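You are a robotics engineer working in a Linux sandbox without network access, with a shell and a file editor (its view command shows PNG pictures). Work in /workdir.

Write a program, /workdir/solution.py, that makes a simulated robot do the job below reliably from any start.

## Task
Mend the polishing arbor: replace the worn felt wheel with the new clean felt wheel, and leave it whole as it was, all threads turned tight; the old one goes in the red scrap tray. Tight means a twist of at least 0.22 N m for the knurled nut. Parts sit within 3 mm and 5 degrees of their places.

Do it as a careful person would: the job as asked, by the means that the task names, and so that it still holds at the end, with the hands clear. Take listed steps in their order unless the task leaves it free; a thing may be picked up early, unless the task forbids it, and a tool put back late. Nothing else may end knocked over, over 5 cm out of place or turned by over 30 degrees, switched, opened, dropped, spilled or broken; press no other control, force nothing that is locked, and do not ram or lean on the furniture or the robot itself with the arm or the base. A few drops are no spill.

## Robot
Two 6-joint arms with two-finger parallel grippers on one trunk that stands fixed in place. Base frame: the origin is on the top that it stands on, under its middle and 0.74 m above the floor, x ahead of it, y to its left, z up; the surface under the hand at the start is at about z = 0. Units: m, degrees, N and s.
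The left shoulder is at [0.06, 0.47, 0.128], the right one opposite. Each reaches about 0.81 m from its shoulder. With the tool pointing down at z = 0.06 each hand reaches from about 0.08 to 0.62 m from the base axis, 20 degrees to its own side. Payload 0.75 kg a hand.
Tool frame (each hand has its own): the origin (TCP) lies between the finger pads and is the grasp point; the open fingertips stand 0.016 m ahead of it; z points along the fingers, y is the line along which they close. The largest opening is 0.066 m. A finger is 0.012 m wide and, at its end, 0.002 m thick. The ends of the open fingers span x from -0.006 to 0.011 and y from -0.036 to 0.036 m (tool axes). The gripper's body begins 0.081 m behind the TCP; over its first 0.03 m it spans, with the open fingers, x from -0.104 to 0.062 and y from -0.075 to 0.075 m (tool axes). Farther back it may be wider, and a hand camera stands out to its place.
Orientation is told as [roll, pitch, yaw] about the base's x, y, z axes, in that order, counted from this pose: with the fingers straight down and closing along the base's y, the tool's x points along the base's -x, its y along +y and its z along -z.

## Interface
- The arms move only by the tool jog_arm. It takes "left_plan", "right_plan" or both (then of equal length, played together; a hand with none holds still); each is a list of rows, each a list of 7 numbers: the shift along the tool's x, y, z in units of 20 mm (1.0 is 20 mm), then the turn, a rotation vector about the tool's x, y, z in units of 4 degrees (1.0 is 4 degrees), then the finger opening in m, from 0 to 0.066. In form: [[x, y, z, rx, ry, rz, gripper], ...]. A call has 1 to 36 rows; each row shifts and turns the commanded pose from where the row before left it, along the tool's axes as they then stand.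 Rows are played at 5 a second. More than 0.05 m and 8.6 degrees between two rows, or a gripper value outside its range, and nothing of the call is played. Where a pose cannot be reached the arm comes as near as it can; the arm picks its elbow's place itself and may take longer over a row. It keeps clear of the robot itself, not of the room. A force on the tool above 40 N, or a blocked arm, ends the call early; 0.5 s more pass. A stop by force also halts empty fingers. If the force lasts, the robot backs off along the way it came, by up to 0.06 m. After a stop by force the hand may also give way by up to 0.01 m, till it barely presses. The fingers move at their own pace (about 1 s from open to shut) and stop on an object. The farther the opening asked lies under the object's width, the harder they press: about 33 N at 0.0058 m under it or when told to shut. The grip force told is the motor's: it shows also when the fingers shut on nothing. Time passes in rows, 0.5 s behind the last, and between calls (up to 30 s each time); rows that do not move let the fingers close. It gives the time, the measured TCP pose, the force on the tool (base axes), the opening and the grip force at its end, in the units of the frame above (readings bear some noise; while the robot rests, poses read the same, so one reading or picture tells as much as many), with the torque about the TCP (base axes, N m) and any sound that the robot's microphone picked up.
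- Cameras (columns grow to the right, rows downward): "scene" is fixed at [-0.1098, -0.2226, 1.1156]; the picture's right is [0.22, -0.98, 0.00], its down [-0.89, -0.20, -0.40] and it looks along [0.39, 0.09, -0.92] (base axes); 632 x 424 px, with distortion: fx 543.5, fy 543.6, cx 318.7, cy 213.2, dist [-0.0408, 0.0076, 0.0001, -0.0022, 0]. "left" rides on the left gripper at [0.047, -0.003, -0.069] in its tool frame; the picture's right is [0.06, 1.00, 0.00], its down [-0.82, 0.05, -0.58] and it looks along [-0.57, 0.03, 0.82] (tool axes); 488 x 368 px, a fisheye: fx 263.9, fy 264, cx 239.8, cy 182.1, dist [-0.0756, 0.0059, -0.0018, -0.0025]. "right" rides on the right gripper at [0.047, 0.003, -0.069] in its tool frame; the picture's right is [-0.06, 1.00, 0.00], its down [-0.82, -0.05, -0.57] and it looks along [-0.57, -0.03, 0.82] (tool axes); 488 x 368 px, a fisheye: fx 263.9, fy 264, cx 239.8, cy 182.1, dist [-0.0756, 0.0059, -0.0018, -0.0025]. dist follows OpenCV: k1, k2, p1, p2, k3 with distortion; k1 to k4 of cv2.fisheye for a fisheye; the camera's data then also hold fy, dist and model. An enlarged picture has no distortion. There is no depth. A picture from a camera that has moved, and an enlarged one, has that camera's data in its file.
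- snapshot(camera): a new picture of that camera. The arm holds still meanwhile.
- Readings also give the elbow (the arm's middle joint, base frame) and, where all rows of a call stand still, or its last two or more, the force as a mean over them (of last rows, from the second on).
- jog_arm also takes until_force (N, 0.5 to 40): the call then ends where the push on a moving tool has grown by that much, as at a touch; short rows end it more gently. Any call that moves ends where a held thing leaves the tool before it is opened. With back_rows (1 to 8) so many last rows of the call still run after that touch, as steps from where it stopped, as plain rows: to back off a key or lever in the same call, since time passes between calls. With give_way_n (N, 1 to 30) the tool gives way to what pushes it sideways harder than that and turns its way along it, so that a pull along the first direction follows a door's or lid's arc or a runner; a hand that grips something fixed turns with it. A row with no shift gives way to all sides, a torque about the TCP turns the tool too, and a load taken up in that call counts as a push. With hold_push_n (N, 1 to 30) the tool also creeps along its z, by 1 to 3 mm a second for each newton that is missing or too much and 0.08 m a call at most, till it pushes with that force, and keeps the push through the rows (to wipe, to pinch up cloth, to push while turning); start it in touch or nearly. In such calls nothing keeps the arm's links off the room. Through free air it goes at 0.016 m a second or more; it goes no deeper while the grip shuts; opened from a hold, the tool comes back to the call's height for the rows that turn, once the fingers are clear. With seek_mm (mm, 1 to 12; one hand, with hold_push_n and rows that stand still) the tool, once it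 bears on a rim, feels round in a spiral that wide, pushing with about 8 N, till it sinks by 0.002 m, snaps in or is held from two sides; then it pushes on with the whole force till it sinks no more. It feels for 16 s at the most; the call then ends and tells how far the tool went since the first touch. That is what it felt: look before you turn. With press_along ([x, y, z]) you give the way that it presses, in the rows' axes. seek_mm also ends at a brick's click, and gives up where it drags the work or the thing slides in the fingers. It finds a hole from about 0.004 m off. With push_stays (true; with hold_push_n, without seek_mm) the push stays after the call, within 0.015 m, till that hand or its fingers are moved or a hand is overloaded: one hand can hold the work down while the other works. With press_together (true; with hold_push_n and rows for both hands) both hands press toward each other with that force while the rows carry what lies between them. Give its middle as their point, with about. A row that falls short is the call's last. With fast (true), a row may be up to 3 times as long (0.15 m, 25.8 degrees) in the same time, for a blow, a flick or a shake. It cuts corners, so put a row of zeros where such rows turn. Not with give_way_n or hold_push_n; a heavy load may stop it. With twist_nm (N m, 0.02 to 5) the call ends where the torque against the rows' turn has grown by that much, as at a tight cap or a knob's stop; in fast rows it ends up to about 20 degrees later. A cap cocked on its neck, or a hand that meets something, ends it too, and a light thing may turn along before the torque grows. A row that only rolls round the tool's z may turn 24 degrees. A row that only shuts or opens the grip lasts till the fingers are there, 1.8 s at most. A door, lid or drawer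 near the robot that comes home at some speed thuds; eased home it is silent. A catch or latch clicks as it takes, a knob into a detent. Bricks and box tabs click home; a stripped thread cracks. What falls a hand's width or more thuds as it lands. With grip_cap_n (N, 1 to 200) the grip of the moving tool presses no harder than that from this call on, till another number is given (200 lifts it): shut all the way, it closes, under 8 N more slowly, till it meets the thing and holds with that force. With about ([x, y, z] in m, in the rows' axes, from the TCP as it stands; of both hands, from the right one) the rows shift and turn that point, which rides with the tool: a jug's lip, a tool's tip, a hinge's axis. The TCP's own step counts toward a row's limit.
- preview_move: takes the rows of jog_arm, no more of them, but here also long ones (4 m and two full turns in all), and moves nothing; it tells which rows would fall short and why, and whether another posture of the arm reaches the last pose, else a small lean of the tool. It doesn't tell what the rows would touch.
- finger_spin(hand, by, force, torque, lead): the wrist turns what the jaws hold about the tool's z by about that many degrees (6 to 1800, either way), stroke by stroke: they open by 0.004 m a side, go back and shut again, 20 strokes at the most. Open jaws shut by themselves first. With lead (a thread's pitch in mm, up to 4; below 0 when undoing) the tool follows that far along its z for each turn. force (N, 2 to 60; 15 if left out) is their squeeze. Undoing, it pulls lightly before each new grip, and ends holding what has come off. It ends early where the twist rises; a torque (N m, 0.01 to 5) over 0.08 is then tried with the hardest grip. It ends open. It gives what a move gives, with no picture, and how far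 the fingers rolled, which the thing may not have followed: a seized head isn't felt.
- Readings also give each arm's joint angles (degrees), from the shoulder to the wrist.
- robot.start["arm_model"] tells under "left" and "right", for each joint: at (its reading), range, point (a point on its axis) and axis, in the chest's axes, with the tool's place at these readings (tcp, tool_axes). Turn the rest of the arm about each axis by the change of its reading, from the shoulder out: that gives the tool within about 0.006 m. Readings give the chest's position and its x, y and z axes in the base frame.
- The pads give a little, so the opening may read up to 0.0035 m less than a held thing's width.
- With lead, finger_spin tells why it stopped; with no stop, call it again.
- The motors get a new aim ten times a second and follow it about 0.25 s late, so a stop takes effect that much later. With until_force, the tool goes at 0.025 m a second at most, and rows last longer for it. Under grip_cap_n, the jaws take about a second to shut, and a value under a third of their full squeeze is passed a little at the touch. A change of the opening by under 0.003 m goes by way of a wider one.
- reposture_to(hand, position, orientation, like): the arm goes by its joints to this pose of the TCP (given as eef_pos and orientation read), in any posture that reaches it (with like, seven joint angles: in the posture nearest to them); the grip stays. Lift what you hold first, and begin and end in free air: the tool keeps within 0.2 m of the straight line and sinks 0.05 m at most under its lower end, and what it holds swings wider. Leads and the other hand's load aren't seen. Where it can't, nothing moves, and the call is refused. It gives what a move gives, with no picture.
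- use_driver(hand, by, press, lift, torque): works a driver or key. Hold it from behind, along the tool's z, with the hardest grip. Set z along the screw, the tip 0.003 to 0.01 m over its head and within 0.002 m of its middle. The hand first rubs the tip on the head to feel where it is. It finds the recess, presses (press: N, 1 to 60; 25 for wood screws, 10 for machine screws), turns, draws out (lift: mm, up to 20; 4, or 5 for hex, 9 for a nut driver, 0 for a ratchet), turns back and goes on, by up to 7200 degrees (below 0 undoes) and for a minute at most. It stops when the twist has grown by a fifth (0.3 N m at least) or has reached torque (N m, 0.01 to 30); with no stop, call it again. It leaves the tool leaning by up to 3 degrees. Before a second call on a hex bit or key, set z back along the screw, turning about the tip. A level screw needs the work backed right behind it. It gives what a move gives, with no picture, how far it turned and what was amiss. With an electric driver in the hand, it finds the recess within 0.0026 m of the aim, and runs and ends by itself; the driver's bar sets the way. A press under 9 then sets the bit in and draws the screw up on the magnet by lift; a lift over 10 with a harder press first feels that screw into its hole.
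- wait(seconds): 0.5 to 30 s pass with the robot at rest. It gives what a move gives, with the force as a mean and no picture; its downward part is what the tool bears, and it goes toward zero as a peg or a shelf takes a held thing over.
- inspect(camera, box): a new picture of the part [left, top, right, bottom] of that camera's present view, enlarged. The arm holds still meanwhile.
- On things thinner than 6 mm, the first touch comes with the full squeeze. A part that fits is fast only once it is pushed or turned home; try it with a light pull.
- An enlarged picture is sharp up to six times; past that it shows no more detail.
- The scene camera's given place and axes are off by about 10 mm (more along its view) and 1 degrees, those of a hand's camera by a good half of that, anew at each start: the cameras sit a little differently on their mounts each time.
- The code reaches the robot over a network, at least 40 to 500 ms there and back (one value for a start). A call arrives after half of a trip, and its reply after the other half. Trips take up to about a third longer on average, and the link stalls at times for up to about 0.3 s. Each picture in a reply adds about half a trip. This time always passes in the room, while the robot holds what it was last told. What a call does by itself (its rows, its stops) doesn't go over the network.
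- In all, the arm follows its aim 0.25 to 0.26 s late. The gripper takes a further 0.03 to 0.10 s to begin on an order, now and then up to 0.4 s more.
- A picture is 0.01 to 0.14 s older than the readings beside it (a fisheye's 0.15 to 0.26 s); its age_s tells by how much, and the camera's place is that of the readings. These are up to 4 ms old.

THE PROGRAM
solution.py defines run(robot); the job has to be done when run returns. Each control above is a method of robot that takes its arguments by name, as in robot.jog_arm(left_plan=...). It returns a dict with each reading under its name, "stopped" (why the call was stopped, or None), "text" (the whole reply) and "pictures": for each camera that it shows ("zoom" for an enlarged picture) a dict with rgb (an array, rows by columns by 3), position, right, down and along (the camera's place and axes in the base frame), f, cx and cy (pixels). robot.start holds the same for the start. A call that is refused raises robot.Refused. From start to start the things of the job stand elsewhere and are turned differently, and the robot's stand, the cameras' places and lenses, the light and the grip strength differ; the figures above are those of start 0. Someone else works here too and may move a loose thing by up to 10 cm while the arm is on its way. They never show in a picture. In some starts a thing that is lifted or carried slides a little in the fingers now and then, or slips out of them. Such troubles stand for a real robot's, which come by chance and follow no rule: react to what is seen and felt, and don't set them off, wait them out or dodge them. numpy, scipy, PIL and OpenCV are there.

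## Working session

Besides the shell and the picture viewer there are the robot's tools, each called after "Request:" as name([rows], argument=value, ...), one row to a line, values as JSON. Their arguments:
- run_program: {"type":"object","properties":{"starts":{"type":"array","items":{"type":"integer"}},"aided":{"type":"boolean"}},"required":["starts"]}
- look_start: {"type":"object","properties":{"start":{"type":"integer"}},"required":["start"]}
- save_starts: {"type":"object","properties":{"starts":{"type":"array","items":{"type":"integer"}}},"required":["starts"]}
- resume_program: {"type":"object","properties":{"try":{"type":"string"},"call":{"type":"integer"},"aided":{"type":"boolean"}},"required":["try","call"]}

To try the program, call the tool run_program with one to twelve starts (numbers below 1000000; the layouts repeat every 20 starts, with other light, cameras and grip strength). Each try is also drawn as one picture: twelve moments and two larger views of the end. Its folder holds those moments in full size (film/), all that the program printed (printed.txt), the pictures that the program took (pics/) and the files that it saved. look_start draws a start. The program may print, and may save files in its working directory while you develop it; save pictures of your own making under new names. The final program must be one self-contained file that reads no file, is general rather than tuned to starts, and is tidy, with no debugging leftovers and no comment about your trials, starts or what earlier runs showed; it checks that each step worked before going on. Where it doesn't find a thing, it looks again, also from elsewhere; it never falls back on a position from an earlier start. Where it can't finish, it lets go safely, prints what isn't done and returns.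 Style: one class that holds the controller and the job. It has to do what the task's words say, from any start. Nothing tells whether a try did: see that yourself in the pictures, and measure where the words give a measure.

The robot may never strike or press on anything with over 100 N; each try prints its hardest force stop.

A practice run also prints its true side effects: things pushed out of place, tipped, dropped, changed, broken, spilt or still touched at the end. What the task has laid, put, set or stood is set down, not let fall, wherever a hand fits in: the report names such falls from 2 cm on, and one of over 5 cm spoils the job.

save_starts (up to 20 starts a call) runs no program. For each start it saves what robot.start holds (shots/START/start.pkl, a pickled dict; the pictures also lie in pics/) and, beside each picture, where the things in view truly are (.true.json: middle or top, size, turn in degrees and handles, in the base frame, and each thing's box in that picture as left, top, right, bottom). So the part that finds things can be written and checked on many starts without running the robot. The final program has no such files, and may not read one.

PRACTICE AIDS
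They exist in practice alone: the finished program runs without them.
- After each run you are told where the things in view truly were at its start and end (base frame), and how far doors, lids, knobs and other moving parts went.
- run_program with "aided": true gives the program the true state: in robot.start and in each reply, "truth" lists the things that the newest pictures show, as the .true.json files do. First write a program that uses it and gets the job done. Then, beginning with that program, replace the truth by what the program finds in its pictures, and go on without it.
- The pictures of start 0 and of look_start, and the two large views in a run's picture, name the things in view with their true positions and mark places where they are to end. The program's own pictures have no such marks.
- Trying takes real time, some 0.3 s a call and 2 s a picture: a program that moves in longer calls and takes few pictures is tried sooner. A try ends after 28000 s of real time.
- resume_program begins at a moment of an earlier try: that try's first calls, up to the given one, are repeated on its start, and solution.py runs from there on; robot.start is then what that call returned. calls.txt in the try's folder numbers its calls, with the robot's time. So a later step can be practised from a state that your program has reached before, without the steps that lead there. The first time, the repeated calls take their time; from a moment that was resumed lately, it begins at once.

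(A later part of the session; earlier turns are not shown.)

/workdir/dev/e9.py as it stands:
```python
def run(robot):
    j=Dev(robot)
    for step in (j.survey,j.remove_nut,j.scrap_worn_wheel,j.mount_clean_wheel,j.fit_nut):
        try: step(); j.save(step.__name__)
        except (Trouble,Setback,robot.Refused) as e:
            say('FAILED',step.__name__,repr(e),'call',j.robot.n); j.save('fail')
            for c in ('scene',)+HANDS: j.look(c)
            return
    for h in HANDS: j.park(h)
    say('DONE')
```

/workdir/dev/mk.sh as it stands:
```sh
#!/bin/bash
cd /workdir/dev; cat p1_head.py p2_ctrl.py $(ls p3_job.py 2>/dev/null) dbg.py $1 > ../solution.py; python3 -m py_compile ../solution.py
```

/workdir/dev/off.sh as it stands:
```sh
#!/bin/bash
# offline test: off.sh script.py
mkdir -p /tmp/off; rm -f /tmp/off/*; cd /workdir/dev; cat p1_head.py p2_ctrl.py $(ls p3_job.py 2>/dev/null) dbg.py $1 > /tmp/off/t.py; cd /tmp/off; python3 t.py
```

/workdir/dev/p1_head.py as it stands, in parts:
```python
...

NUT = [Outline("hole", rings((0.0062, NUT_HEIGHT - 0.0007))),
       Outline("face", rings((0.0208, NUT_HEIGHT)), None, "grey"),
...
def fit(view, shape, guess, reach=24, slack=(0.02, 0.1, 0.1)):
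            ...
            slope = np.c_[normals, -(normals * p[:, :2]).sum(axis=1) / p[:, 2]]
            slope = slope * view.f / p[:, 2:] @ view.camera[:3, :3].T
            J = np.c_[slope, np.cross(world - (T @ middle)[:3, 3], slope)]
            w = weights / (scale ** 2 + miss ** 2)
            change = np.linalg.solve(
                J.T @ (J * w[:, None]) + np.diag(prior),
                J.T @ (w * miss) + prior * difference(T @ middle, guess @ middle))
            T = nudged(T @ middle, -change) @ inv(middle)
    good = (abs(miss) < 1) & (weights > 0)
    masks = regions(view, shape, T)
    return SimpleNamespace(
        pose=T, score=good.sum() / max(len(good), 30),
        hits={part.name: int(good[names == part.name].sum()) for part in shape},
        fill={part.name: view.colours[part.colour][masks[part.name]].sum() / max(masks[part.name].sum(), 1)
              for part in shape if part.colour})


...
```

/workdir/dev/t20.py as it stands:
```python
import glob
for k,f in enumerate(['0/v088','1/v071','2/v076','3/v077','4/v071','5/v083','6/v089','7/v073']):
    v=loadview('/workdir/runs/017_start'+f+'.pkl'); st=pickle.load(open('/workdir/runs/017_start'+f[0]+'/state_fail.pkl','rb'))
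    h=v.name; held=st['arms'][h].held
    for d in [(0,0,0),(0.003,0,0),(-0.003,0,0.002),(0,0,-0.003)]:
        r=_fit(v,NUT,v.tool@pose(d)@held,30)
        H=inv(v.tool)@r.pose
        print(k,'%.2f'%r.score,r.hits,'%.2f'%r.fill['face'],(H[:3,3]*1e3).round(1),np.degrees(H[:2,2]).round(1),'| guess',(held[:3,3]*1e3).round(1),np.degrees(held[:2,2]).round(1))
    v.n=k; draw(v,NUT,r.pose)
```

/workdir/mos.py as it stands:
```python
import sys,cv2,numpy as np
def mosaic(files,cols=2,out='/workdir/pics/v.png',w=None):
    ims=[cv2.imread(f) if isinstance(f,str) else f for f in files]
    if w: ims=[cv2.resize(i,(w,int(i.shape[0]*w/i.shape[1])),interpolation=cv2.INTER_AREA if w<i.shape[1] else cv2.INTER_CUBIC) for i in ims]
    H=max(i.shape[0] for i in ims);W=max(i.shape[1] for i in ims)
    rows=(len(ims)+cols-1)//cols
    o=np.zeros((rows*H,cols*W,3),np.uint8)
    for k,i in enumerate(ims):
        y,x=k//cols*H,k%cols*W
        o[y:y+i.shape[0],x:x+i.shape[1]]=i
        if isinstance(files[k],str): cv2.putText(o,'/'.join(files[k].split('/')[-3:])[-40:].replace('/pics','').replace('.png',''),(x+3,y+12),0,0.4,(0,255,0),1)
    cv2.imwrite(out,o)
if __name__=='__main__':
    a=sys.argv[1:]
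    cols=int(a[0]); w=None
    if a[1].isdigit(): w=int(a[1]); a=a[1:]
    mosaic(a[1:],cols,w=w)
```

View /workdir/pics/v.png

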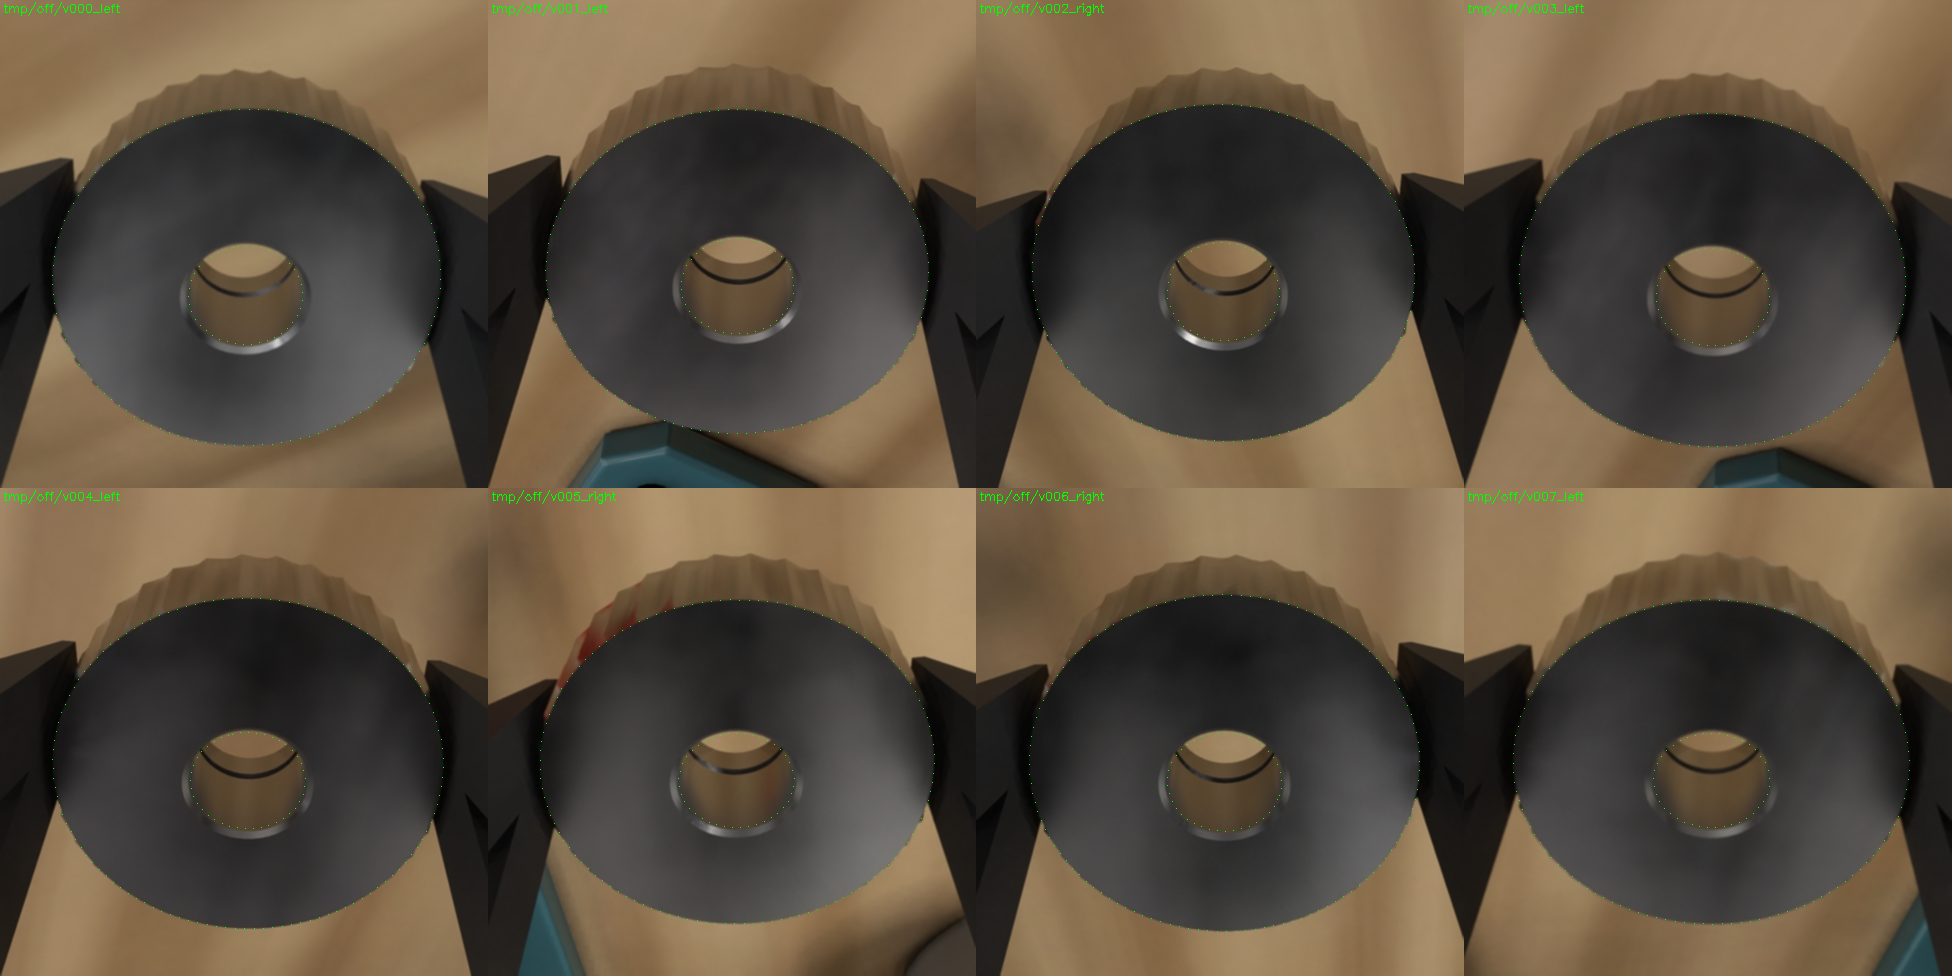

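```bash
cd /workdir; sed -i 's/rings((0.0062, NUT_HEIGHT - 0.0007))/rings((0.00635, NUT_HEIGHT - 0.0005))/; s/good = (abs(miss) < 1) & (weights > 0)/good = (abs(miss) < np.maximum(1, 0.0002 * view.f \/ p[:, 2])) \& (weights > 0)/' dev/p1_head.py; dev/off.sh t20.py | awk 'NR%4==1'; dev/mk.sh e9.py
```

```text
0 0.78 {'hole': 46, 'face': 162, 'knurl': 0} 0.91 [-1.   0.3 20.4] [-0.1 -0.5] | guess [-0.7 -0.  20.8] [ 0.  -0.1]
1 0.83 {'hole': 51, 'face': 174, 'knurl': 0} 0.89 [-0.7  0.2 21.8] [-0.1 -0.2] | guess [-0.7 -0.1 21. ] [0.1 0.1]
2 0.85 {'hole': 57, 'face': 172, 'knurl': 0} 0.90 [ 0.3  0.  21.3] [-0.6 -0. ] | guess [ 0.6  0.1 20.6] [-0.2  0. ]
3 0.75 {'hole': 39, 'face': 161, 'knurl': 0} 0.89 [-1.3 -0.  20.7] [ 0.  -0.3] | guess [-0.6 -0.2 21. ] [ 0.3 -0. ]
4 0.78 {'hole': 45, 'face': 163, 'knurl': 0} 0.89 [-1.3  0.2 20.4] [ 0.1 -0.4] | guess [-1.  -0.1 20.4] [0.2 0.1]
5 0.79 {'hole': 43, 'face': 163, 'knurl': 0} 0.90 [ 1.5  0.  19.7] [-0.4 -0. ] | guess [ 1.9 -0.3 19.4] [-0.3 -0.1]
6 0.82 {'hole': 52, 'face': 164, 'knurl': 0} 0.90 [-0.4  0.  18.2] [-0.2  0. ] | guess [-0.3 -0.2 18.6] [ 0.1 -0.1]
7 0.73 {'hole': 38, 'face': 157, 'knurl': 0} 0.90 [-0.5  0.2 20.6] [-0.2 -0.1] | guess [-0.3  0.1 20.6] [ 0.  -0.1]
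```

Request:
run_program(starts=[0,1,2,3,4,5,6,7])

```text
start 0: the program ran to its end; ended at 395 s after 242 calls; force stops 1, the hardest at 47 N; side effects: none; picture: runs/018_start0/film.png
truly, at the start (base frame, m): clean felt wheel middle [0.128, 0.16, 0.022], turned -9.0 degrees; knurled nut middle [0.305, 0.12, 0.126], turned -90.0 degrees; worn felt wheel middle [0.305, 0.12, 0.095], turned -90.0 degrees; felt scrap top [0.31, -0.11, 0.004], turned -93.0 degrees; leaflet middle [0.537, 0.221, 0.133], turned -86.0 degrees
truly, at the end (base frame, m): clean felt wheel middle [0.128, 0.16, 0.022], turned -9.0 degrees; knurled nut middle [0.301, 0.318, 0.009], turned -78.0 degrees; worn felt wheel middle [0.314, -0.116, 0.026], turned -102.0 degrees; felt scrap top [0.311, -0.113, 0.004], turned -93.0 degrees; leaflet middle [0.537, 0.221, 0.133], turned -86.0 degrees; red scrap tray middle [0.311, -0.113, 0.015], turned -93.0 degrees
FAILED mount_clean_wheel Trouble('the hand could not be brought to the clean wheel') call 239

start 1: the program ran to its end; ended at 136 s after 73 calls; force stops 0; side effects: none; picture: runs/018_start1/film.png
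truly, at the start (base frame, m): clean felt wheel middle [0.343, 0.282, 0.022], turned 26.0 degrees; knurled nut middle [0.255, 0.07, 0.126], turned -90.0 degrees; worn felt wheel middle [0.255, 0.07, 0.095], turned -90.0 degrees; felt scrap top [0.26, -0.16, 0.004], turned -93.0 degrees; red scrap tray middle [0.26, -0.16, 0.015], turned -93.0 degrees; leaflet middle [0.549, 0.107, 0.133], turned -89.0 degrees
truly, at the end (base frame, m): clean felt wheel middle [0.343, 0.282, 0.022], turned 26.0 degrees; knurled nut middle [0.173, 0.235, 0.009], turned -106.0 degrees; worn felt wheel middle [0.255, 0.07, 0.095], turned -90.0 degrees; felt scrap top [0.26, -0.16, 0.004], turned -93.0 degrees; red scrap tray middle [0.26, -0.16, 0.015], turned -93.0 degrees; leaflet middle [0.549, 0.107, 0.133], turned -89.0 degrees
FAILED remove_nut Setback('the nut slipped out of the fingers') call 70

start 2: the program ran to its end; ended at 379 s after 231 calls; force stops 0; side effects: felt nut is still touched; picture: runs/018_start2/film.png
truly, at the start (base frame, m): clean felt wheel middle [0.218, 0.199, 0.022], turned -32.0 degrees; knurled nut middle [0.305, -0.03, 0.126], turned -90.0 degrees; worn felt wheel middle [0.305, -0.03, 0.095], turned -90.0 degrees; felt scrap top [0.31, -0.26, 0.004], turned -93.0 degrees; red scrap tray middle [0.31, -0.26, 0.015], turned -93.0 degrees; leaflet middle [0.578, -0.105, 0.133], turned -83.0 degrees
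truly, at the end (base frame, m): clean felt wheel middle [0.305, -0.03, 0.095], turned -90.0 degrees; knurled nut middle [0.26, -0.426, 0.223], turned -153.0 degrees; worn felt wheel middle [0.312, -0.257, 0.026], turned -110.0 degrees; felt scrap top [0.311, -0.259, 0.004], turned -93.0 degrees; red scrap tray middle [0.311, -0.259, 0.015], turned -93.0 degrees
FAILED fit_nut Trouble('the arbor is nowhere to be seen') call 228

start 3: the program ran to its end; ended at 129 s after 77 calls; force stops 0; side effects: none; picture: runs/018_start3/film.png
truly, at the start (base frame, m): clean felt wheel middle [0.392, 0.153, 0.022], turned -141.0 degrees; knurled nut middle [0.305, 0.02, 0.126], turned -90.0 degrees; worn felt wheel middle [0.305, 0.02, 0.095], turned -90.0 degrees; felt scrap top [0.31, -0.21, 0.004], turned -93.0 degrees; red scrap tray middle [0.31, -0.21, 0.015], turned -93.0 degrees; leaflet middle [0.603, -0.027, 0.133], turned -91.0 degrees
truly, at the end (base frame, m): clean felt wheel middle [0.392, 0.153, 0.022], turned -141.0 degrees; knurled nut middle [0.195, 0.174, 0.009], turned -111.0 degrees; worn felt wheel middle [0.305, 0.02, 0.095], turned -90.0 degrees; felt scrap top [0.31, -0.21, 0.004], turned -93.0 degrees; red scrap tray middle [0.31, -0.21, 0.015], turned -93.0 degrees; leaflet middle [0.603, -0.027, 0.133], turned -91.0 degrees
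FAILED remove_nut Setback('the nut slipped out of the fingers') call 74

start 4: the program ran to its end; ended at 379 s after 228 calls; force stops 1, the hardest at 52 N; side effects: felt nut is still touched; picture: runs/018_start4/film.png
truly, at the start (base frame, m): clean felt wheel middle [0.318, 0.204, 0.022], turned -82.0 degrees; knurled nut middle [0.305, 0.02, 0.126], turned -90.0 degrees; worn felt wheel middle [0.305, 0.02, 0.095], turned -90.0 degrees; felt scrap top [0.31, -0.21, 0.004], turned -93.0 degrees; red scrap tray middle [0.31, -0.21, 0.015], turned -93.0 degrees; leaflet middle [0.567, 0.08, 0.133], turned -91.0 degrees
truly, at the end (base frame, m): clean felt wheel middle [0.305, 0.02, 0.095], turned -90.0 degrees; knurled nut middle [0.256, 0.421, 0.227], turned -67.0 degrees; worn felt wheel middle [0.311, -0.205, 0.026], turned -104.0 degrees; felt scrap top [0.311, -0.209, 0.004], turned -93.0 degrees; red scrap tray middle [0.311, -0.209, 0.015], turned -93.0 degrees
FAILED fit_nut Trouble('the arbor is nowhere to be seen') call 225

start 5: the program ran to its end; ended at 152 s after 85 calls; force stops 0; side effects: none; picture: runs/018_start5/film.png
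truly, at the start (base frame, m): clean felt wheel middle [0.23, 0.154, 0.022], turned -129.0 degrees; knurled nut middle [0.205, -0.03, 0.126], turned -90.0 degrees; worn felt wheel middle [0.205, -0.03, 0.095], turned -90.0 degrees; felt scrap top [0.21, -0.26, 0.004], turned -93.0 degrees; leaflet middle [0.46, 0.096, 0.133], turned -80.0 degrees; red scrap tray middle [0.21, -0.26, 0.015], turned -93.0 degrees
truly, at the end (base frame, m): clean felt wheel middle [0.23, 0.154, 0.022], turned -129.0 degrees; knurled nut middle [0.082, -0.157, 0.009], turned -80.0 degrees; worn felt wheel middle [0.205, -0.03, 0.095], turned -90.0 degrees; felt scrap top [0.21, -0.26, 0.004], turned -93.0 degrees; red scrap tray middle [0.21, -0.26, 0.015], turned -93.0 degrees; leaflet middle [0.46, 0.096, 0.133], turned -80.0 degrees
FAILED remove_nut Setback('the nut slipped out of the fingers') call 82

start 6: the program ran to its end; ended at 534 s after 353 calls; force stops 1, the hardest at 44 N; side effects: felt nut is still touched; picture: runs/018_start6/film.png
truly, at the start (base frame, m): clean felt wheel middle [0.35, 0.181, 0.022], turned 0.0 degrees; knurled nut middle [0.255, -0.03, 0.126], turned -90.0 degrees; worn felt wheel middle [0.255, -0.03, 0.095], turned -90.0 degrees; felt scrap top [0.26, -0.26, 0.004], turned -93.0 degrees; red scrap tray middle [0.26, -0.26, 0.015], turned -93.0 degrees; leaflet middle [0.542, 0.009, 0.133], turned -98.0 degrees
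truly, at the end (base frame, m): clean felt wheel middle [0.255, -0.03, 0.095], turned -90.0 degrees; knurled nut middle [0.255, -0.426, 0.226], turned -151.0 degrees; worn felt wheel middle [0.262, -0.259, 0.026], turned -110.0 degrees; felt scrap top [0.261, -0.259, 0.004], turned -93.0 degrees; red scrap tray middle [0.261, -0.259, 0.015], turned -93.0 degrees
FAILED fit_nut Trouble('the hand could not be brought to the arbor') call 350

start 7: the program ran to its end; ended at 207 s after 147 calls; force stops 1, the hardest at 48 N; side effects: felt new is still touched; picture: runs/018_start7/film.png
truly, at the start (base frame, m): clean felt wheel middle [0.156, 0.314, 0.022], turned 44.0 degrees; knurled nut middle [0.255, 0.07, 0.126], turned -90.0 degrees; worn felt wheel middle [0.255, 0.07, 0.095], turned -90.0 degrees; felt scrap top [0.26, -0.16, 0.004], turned -93.0 degrees; leaflet middle [0.441, 0.186, 0.133], turned -94.0 degrees; red scrap tray middle [0.26, -0.16, 0.015], turned -93.0 degrees
truly, at the end (base frame, m): clean felt wheel middle [0.154, 0.315, 0.035], turned 44.0 degrees; knurled nut middle [0.117, 0.162, 0.009], turned -134.0 degrees; worn felt wheel middle [0.261, -0.155, 0.026], turned -102.0 degrees; felt scrap top [0.261, -0.158, 0.004], turned -93.0 degrees; leaflet middle [0.441, 0.186, 0.133], turned -94.0 degrees; red scrap tray middle [0.261, -0.158, 0.015], turned -93.0 degrees
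FAILED mount_clean_wheel Setback('the clean wheel does not sit right in the fingers') call 144
```

```bash
cd /workdir; for s in 1 3 5; do echo == $s; tail -n 9 runs/018_start$s/log.txt | cut -c1-260; done; echo == 0; sed -n '/saved scrap/,$p' runs/018_start0/log.txt | head -40 | cut -c1-200
```

```text
== 1
#63 122s jog_ar l 3  [261.3  74.6 171.4] [-0.4, -4.6, 70.7] F [1.0, -3.1, -6.3] M -0.04 g 0.0403 33.2 
#64 125s jog_ar l 7  [261.4  74.7 173.2] [3.6, 2.6, -62.8] F [2.4, -5.6, -3.9] M 0.01 g 0.0403 32.8 
#66 129s jog_ar l 9  [180.  239.6 191.3] [3.4, 1.9, -67.4] F [4.3, -6.1, -0.3] M 0.0 g 0.0403 32.5 
#67 131s jog_ar l 6  [182.1 240.4  89.9] [3.5, 2.1, -67.6] F [-0.3, -0.5, 3.9] M 0.06 g 0.0403 33.1 
   fit v69 0.84 hole:58 face:166/0.89 knurl:0/1.00 moved mm   0.1   0.0  -0.7 deg   0.4  -0.3  -0.6
HOLD nut mm  -0.0   0.1   0.7 deg  -0.4   0.2   0.6 pos [-0.   0.2 21.3]
#70 134s jog_ar l 3  [180.5 241.8  34.9] [2.9, 2.8, -67.0] F [-1.7, 4.3, 0.1] M 0.07 g 0.0002 26.1 stopped in row 3 (left hand): the held thing left the tool; the commanded pose is now the measured one
FAILED remove_nut Setback('the nut slipped out of the fingers') call 70
== saved fail at call 70
== 3
#67 115s jog_ar l 3  [306.9  25.4 145. ] [-1.8, -1.2, 155.1] F [9.0, -17.2, 2.2] M 0.01 g 0.0402 32.5 
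#68 118s jog_ar l 14  [306.   27.2 149.8] [0.9, -2.5, 82.6] F [-2.3, 4.1, -6.2] M 0.0 g 0.0402 32.3 
PULL True 7.5 F -5
#70 120s jog_ar l 2  [306.6  25.5 173.6] [0.8, -2.5, 82.7] F [-7.8, 13.2, -5.6] M 0.01 g 0.0402 32.5 
#71 122s jog_ar l 7  [308.   25.2 174.2] [1.0, 2.2, -60.7] F [0.5, -1.2, 2.2] M 0.02 g 0.0402 32.5 
#73 125s jog_ar l 9  [199.1 179.7 191.4] [0.7, 0.9, -63.9] F [3.5, -7.9, 2.1] M 0.01 g 0.0402 32.7 
#74 128s jog_ar l 6  [200.  178.1  89. ] [0.7, 1.5, -64.8] F [2.5, -3.9, 0.4] M 0.0 g 0.0 25.0 stopped in row 6 (left hand): the held thing left the tool; the commanded pose is now the measured one
FAILED remove_nut Setback('the nut slipped out of the fingers') call 74
== saved fail at call 74
== 5
#77 144s jog_ar r 9  [  79.3 -159.   196.2] [2.1, -1.9, 85.4] F [1.3, 9.2, 2.2] M -0.08 g 0.04 33.1 
#78 146s jog_ar r 6  [  79.9 -159.8   93.7] [2.0, -1.4, 85.5] F [0.5, 1.3, 2.5] M 0.03 g 0.04 33.1 
   fit v80 0.78 hole:42 face:164/0.90 knurl:0/1.00 moved mm   0.0   0.2  -1.1 deg  -0.2   0.0  -0.3
HOLD nut mm  -0.1  -0.0   1.1 deg  -0.0   0.2   0.3 pos [-0.5 -0.1 21.5]
#81 149s jog_ar r 3  [  79.8 -159.8   40.9] [2.2, -1.5, 85.6] F [-0.1, 2.6, 3.6] M 0.06 g 0.0404 0.1 
#82 150s jog_ar r 1  [  79.8 -160.5   39.1] [2.2, -1.2, 85.5] F [0.5, -2.3, -1.0] M -0.04 g 0.0 25.5 stopped in row 1 (right hand): the held thing left the tool; the commanded pose is now the measured one
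LOWER None 
FAILED remove_nut Setback('the nut slipped out of the fingers') call 82
== saved fail at call 82
== 0
== saved scrap_worn_wheel at call 125
#126 176s jog_ar l 6  [ 314.6 -111.9  188.9] [5.2, -30.3, -74.9] F [-7.0, 14.2, -5.0] M 0.0 g 0.0661 0.0 
#127 179s jog_ar l 11  [308.9 119.7 202.1] [4.8, -1.0, -60.4] F [6.5, -10.7, 1.5] M 0.02 g 0.0661 0.1 
   fit v128 0.76 stud:6/0.99 shaft:0/1.00 flange:114/0.98 housing:0/1.00 screw:63 plate:183/0.95 moved mm  -5.1  -1.4  -1.5 deg  -0.6   2.6   0.1
   fit v130 0.79 stud:4/1.00 shaft:0/1.00 flange:112/0.98 housing:0/1.00 screw:64 plate:209/0.94 moved mm  -1.4  -0.5  -0.4 deg  -0.1   0.3  -0.2
#132 186s jog_ar l 20  [132.5 160.8 189.3] [-1.2, 2.0, -160.2] F [2.2, -7.9, 1.2] M 0.01 g 0.0661 0.0 
#133 188s jog_ar l 5  [130.9 159.  116.9] [-1.8, 1.8, -160.3] F [0.2, -1.0, 3.5] M -0.01 g 0.0661 0.1 
   fit v134 0.38 hub:51/0.91 felt:95/0.83 moved mm   2.5  -1.0  -5.0 deg  -2.5   0.2   0.3
   fit v135 0.83 hub:38/0.89 felt:98/0.81 moved mm   0.5  -0.7   0.3 deg  -1.0  -0.8   0.9
   fit v136 0.45 hub:42/0.91 felt:130/0.83 moved mm  -2.6  -2.4  -5.7 deg  -3.0   0.5  -1.7
#137 190s jog_ar l 3  [130.2 159.8 183. ] [-2.2, 1.9, -160.1] F [0.1, -1.0, -4.5] M 0.01 g 0.0661 0.1 
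#138 197s jog_ar l 28  [256.5 422.1 236.4] [1.9, -0.3, -19.4] F [-4.8, 1.4, -5.3] M -0.05 g 0.0661 0.1 
   fit v139 0.54 hub:12/0.98 felt:16/0.00 moved mm   3.2   0.4  -5.4 deg   0.0  -0.2 -23.2
   fit v139 0.73 hub:14/0.79 felt:26/0.86 moved mm   1.2   3.9 -10.8 deg   0.4   0.8   6.0
   fit v140 0.86 hub:98/0.93 felt:208/0.83 moved mm  -2.5  -4.9   9.8 deg  -0.2  -1.0  -4.6
   fit v140 0.85 bore:27 pin hole:22 hub:96/0.93 felt:217/0.83 moved mm   0.1   0.1  -0.2 deg   0.1  -0.1  -0.3
#141 204s jog_ar l 28  [131.7 161.2 187.9] [-2.0, 2.5, -159.9] F [-1.5, 6.6, -1.9] M 0.05 g 0.0661 0.1 
#142 206s jog_ar l 5  [133.1 157.  117.3] [-1.8, 1.8, -160.3] F [-0.1, -0.6, 4.3] M -0.02 g 0.0661 0.0 
   fit v143 0.42 hub:32/0.92 felt:131/0.83 moved mm   2.4  -1.6  -5.5 deg  -2.1  -0.2  -1.9
   fit v144 0.83 hub:35/0.88 felt:100/0.80 moved mm   0.4  -0.6   0.2 deg  -1.1  -0.7   0.7
   fit v145 0.48 hub:47/0.92 felt:137/0.83 moved mm  -2.6  -2.3  -5.7 deg  -2.7   0.2  -0.6
#146 208s jog_ar l 3  [132.8 159.3 182.5] [-2.2, 1.9, -160.1] F [0.2, -0.9, -4.8] M 0.0 g 0.0661 0.1 
#147 214s jog_ar l 28  [258.  423.1 237.7] [1.9, -0.2, -19.5] F [-2.2, 0.1, -2.6] M 0.0 g 0.0661 0.0 
   fit v148 0.67 hub:16/0.98 felt:19/0.00 moved mm   3.0   0.6  -6.0 deg  -0.1  -0.4 -20.0
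   fit v148 0.71 hub:14/0.77 felt:25/0.85 moved mm  -0.1   2.0  -4.9 deg   0.3   0.7  15.4
   fit v149 0.87 hub:96/0.93 felt:213/0.83 moved mm  -1.3  -2.9   3.9 deg  -0.1  -0.9 -14.2
   fit v149 0.83 bore:29 pin hole:24 hub:89/0.93 felt:213/0.83 moved mm   0.1   0.1  -0.2 deg   0.2  -0.1  -0.1
#150 222s jog_ar l 28  [128.8 160.5 188.5] [-1.9, 2.2, -160.2] F [-1.1, 7.9, -1.9] M 0.0 g 0.0661 0.1 
#151 224s jog_ar l 5  [132.2 159.5 117.9] [-1.5, 1.8, -160.5] F [0.2, -1.6, 4.6] M -0.04 g 0.0661 0.0 
   fit v152 0.38 hub:28/0.92 felt:120/0.83 moved mm   2.2  -1.1  -5.3 deg  -0.6   0.5   1.5
   fit v153 0.85 hub:38/0.87 felt:100/0.81 moved mm   0.3  -0.6   0.4 deg  -1.1  -0.7  -1.4
   fit v154 0.38 hub:41/0.94 felt:104/0.84 moved mm  -2.6  -1.8  -5.4 deg  -1.5   0.6  -1.2
#155 226s jog_ar l 3  [131.8 161.  183.8] [-1.9, 1.9, -160.4] F [-0.2, -0.3, -4.9] M -0.01 g 0.0661 0.1 
#156 232s jog_ar l 28  [259.5 421.4 237.5] [2.0, -0.1, -19.2] F [-0.5, 0.1, -2.1] M 0.0 g 0.0661 0.1 
   fit v157 0.63 hub:12/0.97 felt:21/0.00 moved mm   1.8   0.6  -1.7 deg  -0.0  -0.1 -22.1
   fit v157 0.75 hub:14/0.79 felt:27/0.86 moved mm   1.7   4.4 -11.6 deg   0.3   0.5  14.8
   fit v158 0.39 hub:41/0.94 felt:95/0.86 moved mm   0.6   3.5 -12.0 deg   0.9   0.4  -1.5
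   fit v158 0.81 bore:28 pin hole:24 hub:87/0.93 felt:207/0.83 moved mm  -3.5  -8.7  22.5 deg  -0.8  -1.3  -0.0
#159 240s jog_ar l 28  [132.6 159.8 187.9] [-1.5, 2.1, -160.0] F [-1.4, 7.1, -3.7] M 0.02 g 0.0661 0.1 
#160 241s jog_ar l 5  [132.6 159.  118. ] [-1.7, 1.8, -160.0] F [0.7, -1.6, 4.5] M -0.06 g 0.0661 0.1 
```

```bash
cd /workdir; tail -n 16 runs/018_start7/log.txt | cut -c1-200; python3 mos.py 3 650 runs/018_start0/v134_left.png runs/018_start0/v135_left.png runs/018_start0/v136_left.png runs/018_start7/v144_left.png runs/018_start7/v141_left.png runs/018_start7/v138_left.png; ls runs/018_start7/*.png | tail -12
```

```text
#133 198s jog_ar l 5  [158.5 311.7 117.9] [1.6, 2.1, -111.5] F [0.5, -1.0, 3.4] M 0.0 g 0.0661 0.0 
   fit v134 0.37 hub:43/0.92 felt:99/0.82 moved mm   0.6  -0.9  -2.3 deg  -1.0   0.4  -0.9
   fit v135 0.75 hub:35/0.87 felt:94/0.83 moved mm  -0.5   0.7   1.8 deg  -0.3   0.5  -1.3
   fit v136 0.84 hub:111/0.88 felt:214/0.82 moved mm   0.3  -0.2   0.2 deg   0.0  -0.4  -0.0
   fit v136 0.80 bore:33 pin hole:31 hub:110/0.88 felt:212/0.82 moved mm   0.0  -0.0  -0.0 deg  -0.1  -0.0   0.2
#137 200s jog_ar l 2  [161.2 314.1  79.6] [1.6, 2.2, -112.3] F [0.6, -1.5, 2.8] M 0.04 g 0.0661 0.1 
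   fit v138 0.83 hub:104/0.89 felt:210/0.68 moved mm  -1.0  -0.3  -0.8 deg   0.2   0.3   0.2
   fit v138 0.81 bore:32 pin hole:28 hub:111/0.89 felt:209/0.68 moved mm   0.0  -0.0  -0.1 deg  -0.1  -0.1  -0.6
#139 202s jog_ar l 2  [160.7 313.8  48.4] [1.2, 2.4, -112.4] F [1.1, -0.9, 4.8] M 0.04 g 0.0661 0.1 
   fit v140 0.81 hub:101/0.91 felt:179/0.40 moved mm  -0.5  -0.8   0.1 deg  -0.0   0.2  -1.7
   fit v140 0.79 bore:30 pin hole:24 hub:102/0.91 felt:184/0.41 moved mm   0.0  -0.0  -0.0 deg  -0.1  -0.0   1.6
#142 205s jog_ar l 3  [159.4 312.4  47.2] [1.2, 1.9, -112.9] F [2.7, -1.2, 6.5] M -0.01 g 0.0473 33.2 
#143 206s jog_ar l 2  [158.3 314.4  60.2] [0.9, 2.0, -113.0] F [-0.7, -0.3, -7.0] M 0.0 g 0.0473 32.8 
   fit v144 0.28 hub:7/0.93 felt:76/0.53 moved mm  -1.8  -1.3  -0.7 deg   1.2  -2.8   2.9
FAILED mount_clean_wheel Setback('the clean wheel does not sit right in the fingers') call 144
== saved fail at call 144
runs/018_start7/v124_right.png
runs/018_start7/v128_left.png
runs/018_start7/v130_left.png
runs/018_start7/v134_left.png
runs/018_start7/v135_left.png
runs/018_start7/v136_left.png
runs/018_start7/v138_left.png
runs/018_start7/v140_left.png
runs/018_start7/v144_left.png
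runs/018_start7/v145_scene.png
runs/018_start7/v146_left.png
runs/018_start7/v147_right.png[ WARN:0@0.067] global loadsave.cpp:275 findDecoder imread_('runs/018_start7/v141_left.png'): can't open/read file: check file path/integrity
Traceback (most recent call last):
  File "/workdir/mos.py", line 17, in <module>
    mosaic(a[1:],cols,w=w)
    ~~~~~~^^^^^^^^^^^^^^^^
  File "/workdir/mos.py", line 4, in mosaic
    if w: ims=[cv2.resize(i,(w,int(i.shape[0]*w/i.shape[1])),interpolation=cv2.INTER_AREA if w<i.shape[1] else cv2.INTER_CUBIC) for i in ims]
                                   ^^^^^^^
AttributeError: 'NoneType' object has no attribute 'shape'
```

```bash
cd /workdir; python3 mos.py 3 650 runs/018_start0/v134_left.png runs/018_start0/v135_left.png runs/018_start0/v136_left.png runs/018_start7/v144_left.png runs/018_start7/v140_left.png runs/018_start7/v134_left.png
```

```text
(no output)
```

View /workdir/pics/v.png

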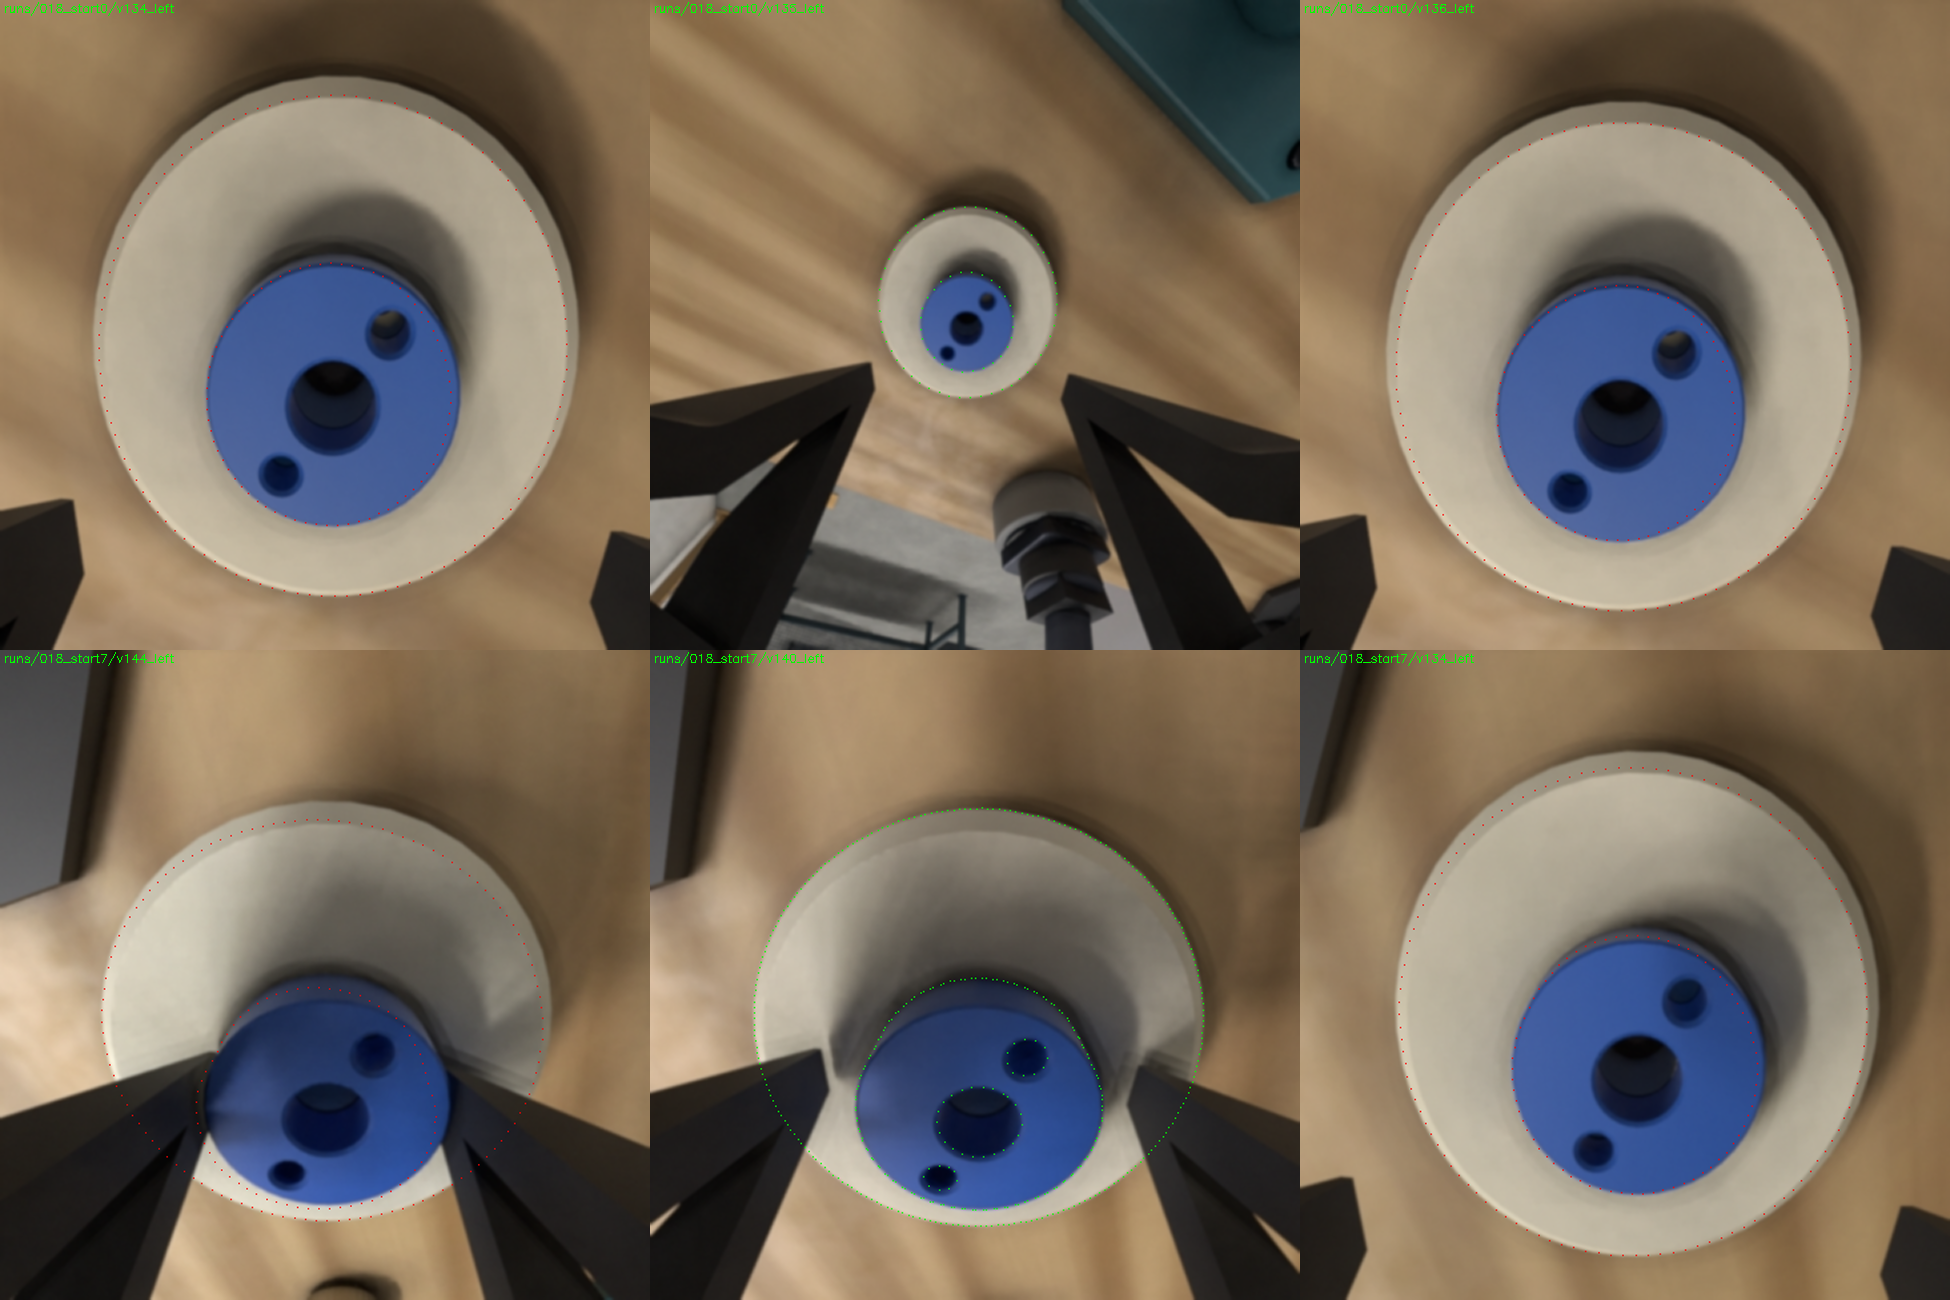

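```bash
cd /workdir; sed -n '/saved scrap/,$p' runs/018_start2/log.txt | head -62 | cut -c1-200
```

```text
== saved scrap_worn_wheel at call 129
#130 222s jog_ar r 6  [ 307.6 -258.8  190.5] [1.9, -3.2, 36.1] F [0.8, 0.2, -5.0] M 0.02 g 0.066 0.0 
#131 225s jog_ar r 9  [ 258.2 -426.2  246.4] [2.4, -0.3, 9.3] F [2.7, 0.6, -0.5] M 0.01 g 0.066 0.0 
#132 230s jog_ar l 21  [298.8 -29.2 195.7] [0.4, -19.5, -64.3] F [-5.4, 10.5, -3.2] M 0.03 g 0.0658 0.1 
   fit v133 0.75 stud:7/0.93 shaft:0/1.00 flange:122/0.99 housing:0/1.00 screw:50 plate:124/0.95 moved mm  -7.1  -1.1   0.7 deg  -1.2   2.5   1.0
   fit v135 0.75 stud:9/0.91 shaft:0/1.00 flange:121/0.99 housing:0/1.00 screw:45 plate:119/0.96 moved mm   1.0  -0.1   0.3 deg   0.1  -0.1   0.2
#137 238s jog_ar l 12  [213.1 200.1 196.3] [-2.2, -18.2, -4.5] F [2.9, -7.0, 1.1] M -0.07 g 0.0658 0.0 
#138 240s jog_ar l 5  [214.1 200.1 123.2] [-1.3, -17.8, -4.8] F [-0.5, -0.9, 3.7] M 0.09 g 0.0658 0.0 
   fit v139 0.81 hub:135/0.94 felt:149/0.98 moved mm  -0.8   1.9  -2.7 deg   0.0  -0.2   0.6
   fit v139 0.83 bore:35 pin hole:43 hub:137/0.94 felt:159/0.98 moved mm   0.1   0.0  -0.1 deg   0.0  -0.2   0.2
#140 242s jog_ar l 2  [213.6 201.5  79.3] [-1.5, -17.9, -4.1] F [-0.3, 0.0, 4.2] M 0.08 g 0.0658 0.1 
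   fit v141 0.89 hub:131/0.95 felt:217/0.99 moved mm   0.6   0.4   0.2 deg   0.1  -0.0  -0.3
   fit v141 0.86 bore:35 pin hole:36 hub:121/0.95 felt:217/0.99 moved mm   0.0   0.0  -0.1 deg  -0.0  -0.1   0.8
#142 244s jog_ar l 2  [215.3 201.6  48.4] [-1.3, -18.4, -3.8] F [-0.3, 0.1, 3.7] M 0.12 g 0.0658 0.1 
   fit v143 0.87 hub:104/0.94 felt:174/0.92 moved mm   0.9  -0.1   0.4 deg  -0.1  -0.0   0.4
   fit v143 0.84 bore:31 pin hole:22 hub:106/0.95 felt:175/0.92 moved mm   0.0   0.0  -0.1 deg   0.0  -0.1   0.3
#149 252s jog_ar l 3  [214.2 202.4  48.6] [-1.3, -18.3, -2.7] F [-0.2, 3.6, -0.3] M -0.04 g 0.0474 32.6 
#150 254s jog_ar l 2  [214.  203.9  61.2] [-1.0, -18.2, -2.7] F [1.2, -1.6, -7.6] M -0.09 g 0.0474 33.4 
   fit v151 0.90 hub:93/0.94 felt:158/0.95 moved mm  -0.3   0.1   0.2 deg   0.2   0.0   0.2
   fit v151 0.82 bore:28 pin hole:19 hub:85/0.95 felt:162/0.95 moved mm   0.0   0.0  -0.1 deg  -0.0  -0.0  -0.1
HOLD clean wheel mm   0.2   0.0  -0.2 deg  -0.2   0.0  -0.1 pos [15.3  0.2 47.4]
#152 257s jog_ar l 7  [214.  204.6 188.3] [-0.8, -18.1, -2.7] F [1.1, -0.9, -4.7] M -0.1 g 0.0474 33.0 
#153 261s jog_ar l 13  [303.  -25.8 196.4] [-2.2, -20.0, -62.6] F [-5.0, 11.3, -4.9] M 0.04 g 0.0474 32.6 
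   fit v154 0.84 hub:93/0.92 felt:161/0.74 moved mm   0.0   0.1  -6.7 deg   0.0  -0.0   0.4
   fit v154 0.81 bore:36 pin hole:24 hub:87/0.92 felt:165/0.74 moved mm  -0.0  -0.0  -0.1 deg  -0.1   0.0   1.3
HOLD clean wheel mm   2.4   0.0   6.3 deg   0.8  -0.0   2.1 pos [17.7  0.3 53.7]
LOWER clean wheel 57.2/2 54.0/0 51.6/2 47.2/1 45.1/2 43.6/0 41.9/2 36.1/2 34.2/1 32.5/2 29.8/3 26.8/3 24.4/2 21.4/2 18.7/3 13.7/2 11.9/2 8.4/2 6.1/2 2.8/2 0.4/6 0.4/10 0.4/13
#187 300s jog_ar l 3  [304.5 -26.4 131.3] [-3.1, -20.2, -59.4] F [0.8, -1.4, -1.4] M -0.01 g 0.0661 0.0 
#188 302s jog_ar l 5  [304.6 -25.6 171. ] [-3.0, -20.4, -59.4] F [1.1, -2.0, -5.2] M 0.0 g 0.0661 0.2 
   fit v189 0.80 stud:5/0.76 hub:121/0.91 felt:217/0.93 screw:27 plate:31/0.91 moved mm  -0.8  -0.4   0.1 deg  -0.1   0.1   0.2
== saved mount_clean_wheel at call 189
#191 309s jog_ar l 21  [260.4 427.  244.4] [-2.5, 1.0, -11.9] F [3.3, -2.0, -1.8] M 0.04 g 0.0661 0.1 
#192 313s jog_ar r 13  [ 138.6 -180.7  192. ] [0.2, -1.0, 70.6] F [-1.1, -6.7, -2.5] M -0.03 g 0.066 0.0 
#193 315s jog_ar r 6  [ 139.2 -178.5   94.1] [1.2, -1.5, 70.6] F [0.1, 0.5, 4.0] M 0.04 g 0.066 0.0 
   fit v194 0.81 hole:54 face:205/0.93 knurl:0/1.00 moved mm  -0.4   1.7  -4.7 deg  -1.9   0.3   0.1
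#195 317s jog_ar r 2  [ 140.3 -174.9   48.7] [1.2, 0.4, 70.9] F [0.4, 1.1, 3.6] M 0.01 g 0.066 0.1 
   fit v196 0.84 hole:68 face:208/0.92 knurl:0/1.00 moved mm   1.0  -1.1   1.4 deg   0.3  -0.5  -0.2
#197 319s jog_ar r 2  [ 141.1 -176.6   19.9] [0.9, 0.2, 70.6] F [0.5, 1.5, 3.1] M 0.0 g 0.066 0.0 
   fit v198 0.82 hole:57 face:210/0.92 knurl:0/1.00 moved mm   0.4  -0.1   0.5 deg   0.2   0.5  -1.1
#204 328s jog_ar r 3  [ 139.9 -177.9   20.2] [1.5, 0.3, 70.5] F [-1.4, -3.9, 2.2] M 0.02 g 0.0403 33.0 
#205 329s jog_ar r 2  [ 139.1 -180.5   32.2] [1.4, 0.7, 70.5] F [-0.3, -0.1, -8.3] M 0.0 g 0.0403 32.9 
   fit v206 0.84 hole:60 face:161/0.90 knurl:0/1.00 moved mm   0.0   0.0  -0.9 deg  -0.0  -0.1  -0.7
HOLD nut mm  -0.0  -0.0   0.9 deg   0.1  -0.0   0.7 pos [ 0.1 -0.1 20.9]
#207 332s jog_ar r 8  [ 136.2 -179.5  188.1] [1.5, 0.9, 70.5] F [1.0, 1.0, -6.6] M 0.03 g 0.0403 32.5 
#208 336s jog_ar r 11  [303.7 -30.3 191.9] [1.6, 0.5, 57.9] F [-7.4, -13.7, -8.0] M 0.02 g 0.0403 32.6 
   fit v210 0.88 stud:0/0.00 hub:62/0.87 felt:155/0.96 screw:32 plate:94/0.90 moved mm   0.1   0.3   0.5 deg   0.8   0.5   0.7
   fit v211 0.82 stud:0/0.00 hub:20/0.85 felt:68/0.95 screw:15 plate:57/0.85 moved mm   3.0   7.0   0.7 deg   0.8   0.5   0.7
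   fit v211 0.43 stud:0/0.00 hub:19/0.89 felt:69/0.94 screw:3 plate:3/0.46 moved mm   1.2   1.4   0.3 deg  -2.7   1.3 -10.4
   fit v211 0.46 stud:0/0.00 hub:3/0.74 felt:46/0.91 screw:5 plate:43/0.63 moved mm  18.4  -7.6   4.6 deg  -8.7  -9.2   1.8
   fit v211 0.36 stud:0/0.00 hub:7/0.80 felt:55/0.92 screw:7 plate:7/0.64 moved mm  12.4   0.8   3.6 deg  -1.5  -6.2 -34.2
#213 345s jog_ar r 18  [ 255.2 -420.1  242.4] [1.4, 0.0, 9.5] F [5.8, 1.8, 1.5] M -0.05 g 0.0403 33.1 
   fit v214 0.37 stud:5/0.00 hub:17/1.00 felt:28/0.00 screw:7 plate:1/0.00 moved mm  34.1  -1.9 -106.6 deg   0.6  -0.6 -13.7
   fit v214 0.44 stud:7/0.00 hub:16/0.99 felt:24/0.00 screw:9 plate:1/0.00 moved mm  29.8  -3.6 -97.6 deg  -0.5   0.1  19.4
   fit v214 0.28 stud:12/0.00 hub:6/0.90 felt:12/0.00 screw:10 plate:0/0.00 moved mm  10.3  -1.0 -48.1 deg  -0.3   0.9  -8.9
   fit v214 0.32 stud:5/0.00 hub:14/0.99 felt:18/0.00 screw:8 plate:0/0.00 moved mm  24.7  -4.4 -87.8 deg  -0.8   1.3   8.4
   fit v214 0.86 stud:11/0.27 hub:19/0.82 felt:40/0.87 screw:38 plate:13/0.86 moved mm  -0.4   0.5  -2.6 deg   0.3   0.0   0.7
   fit v214 0.71 stud:10/0.27 hub:19/0.82 felt:40/0.88 screw:26 plate:5/0.73 moved mm  -0.4   0.6  -3.5 deg   0.2   0.1  28.7
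   fit v214 0.70 stud:8/0.27 hub:17/0.82 felt:39/0.88 screw:28 plate:6/0.73 moved mm  -0.1   0.7  -3.7 deg   0.2   0.1 -16.2
   fit v214 0.57 stud:10/0.27 hub:16/0.82 felt:38/0.88 screw:8 plate:1/0.69 moved mm  -0.8  -0.4  -4.1 deg  -0.4   0.5   0.5
#215 350s jog_ar l 15  [197.9 121.8 282.3] [-1.3, 1.9, 1.4] F [-2.1, 6.3, -6.8] M 0.01 g 0.0661 0.1 
   fit v216 0.32 stud:0/0.00 hub:6/0.88 felt:6/0.00 screw:6 plate:1/0.04 moved mm   1.8   8.1   4.0 deg   6.0  -4.4  19.5
   fit v216 0.24 stud:0/0.00 hub:6/0.88 felt:5/0.00 screw:5 plate:0/0.04 moved mm  -4.3  -8.3   5.4 deg  -1.9  -0.6  -2.2
```

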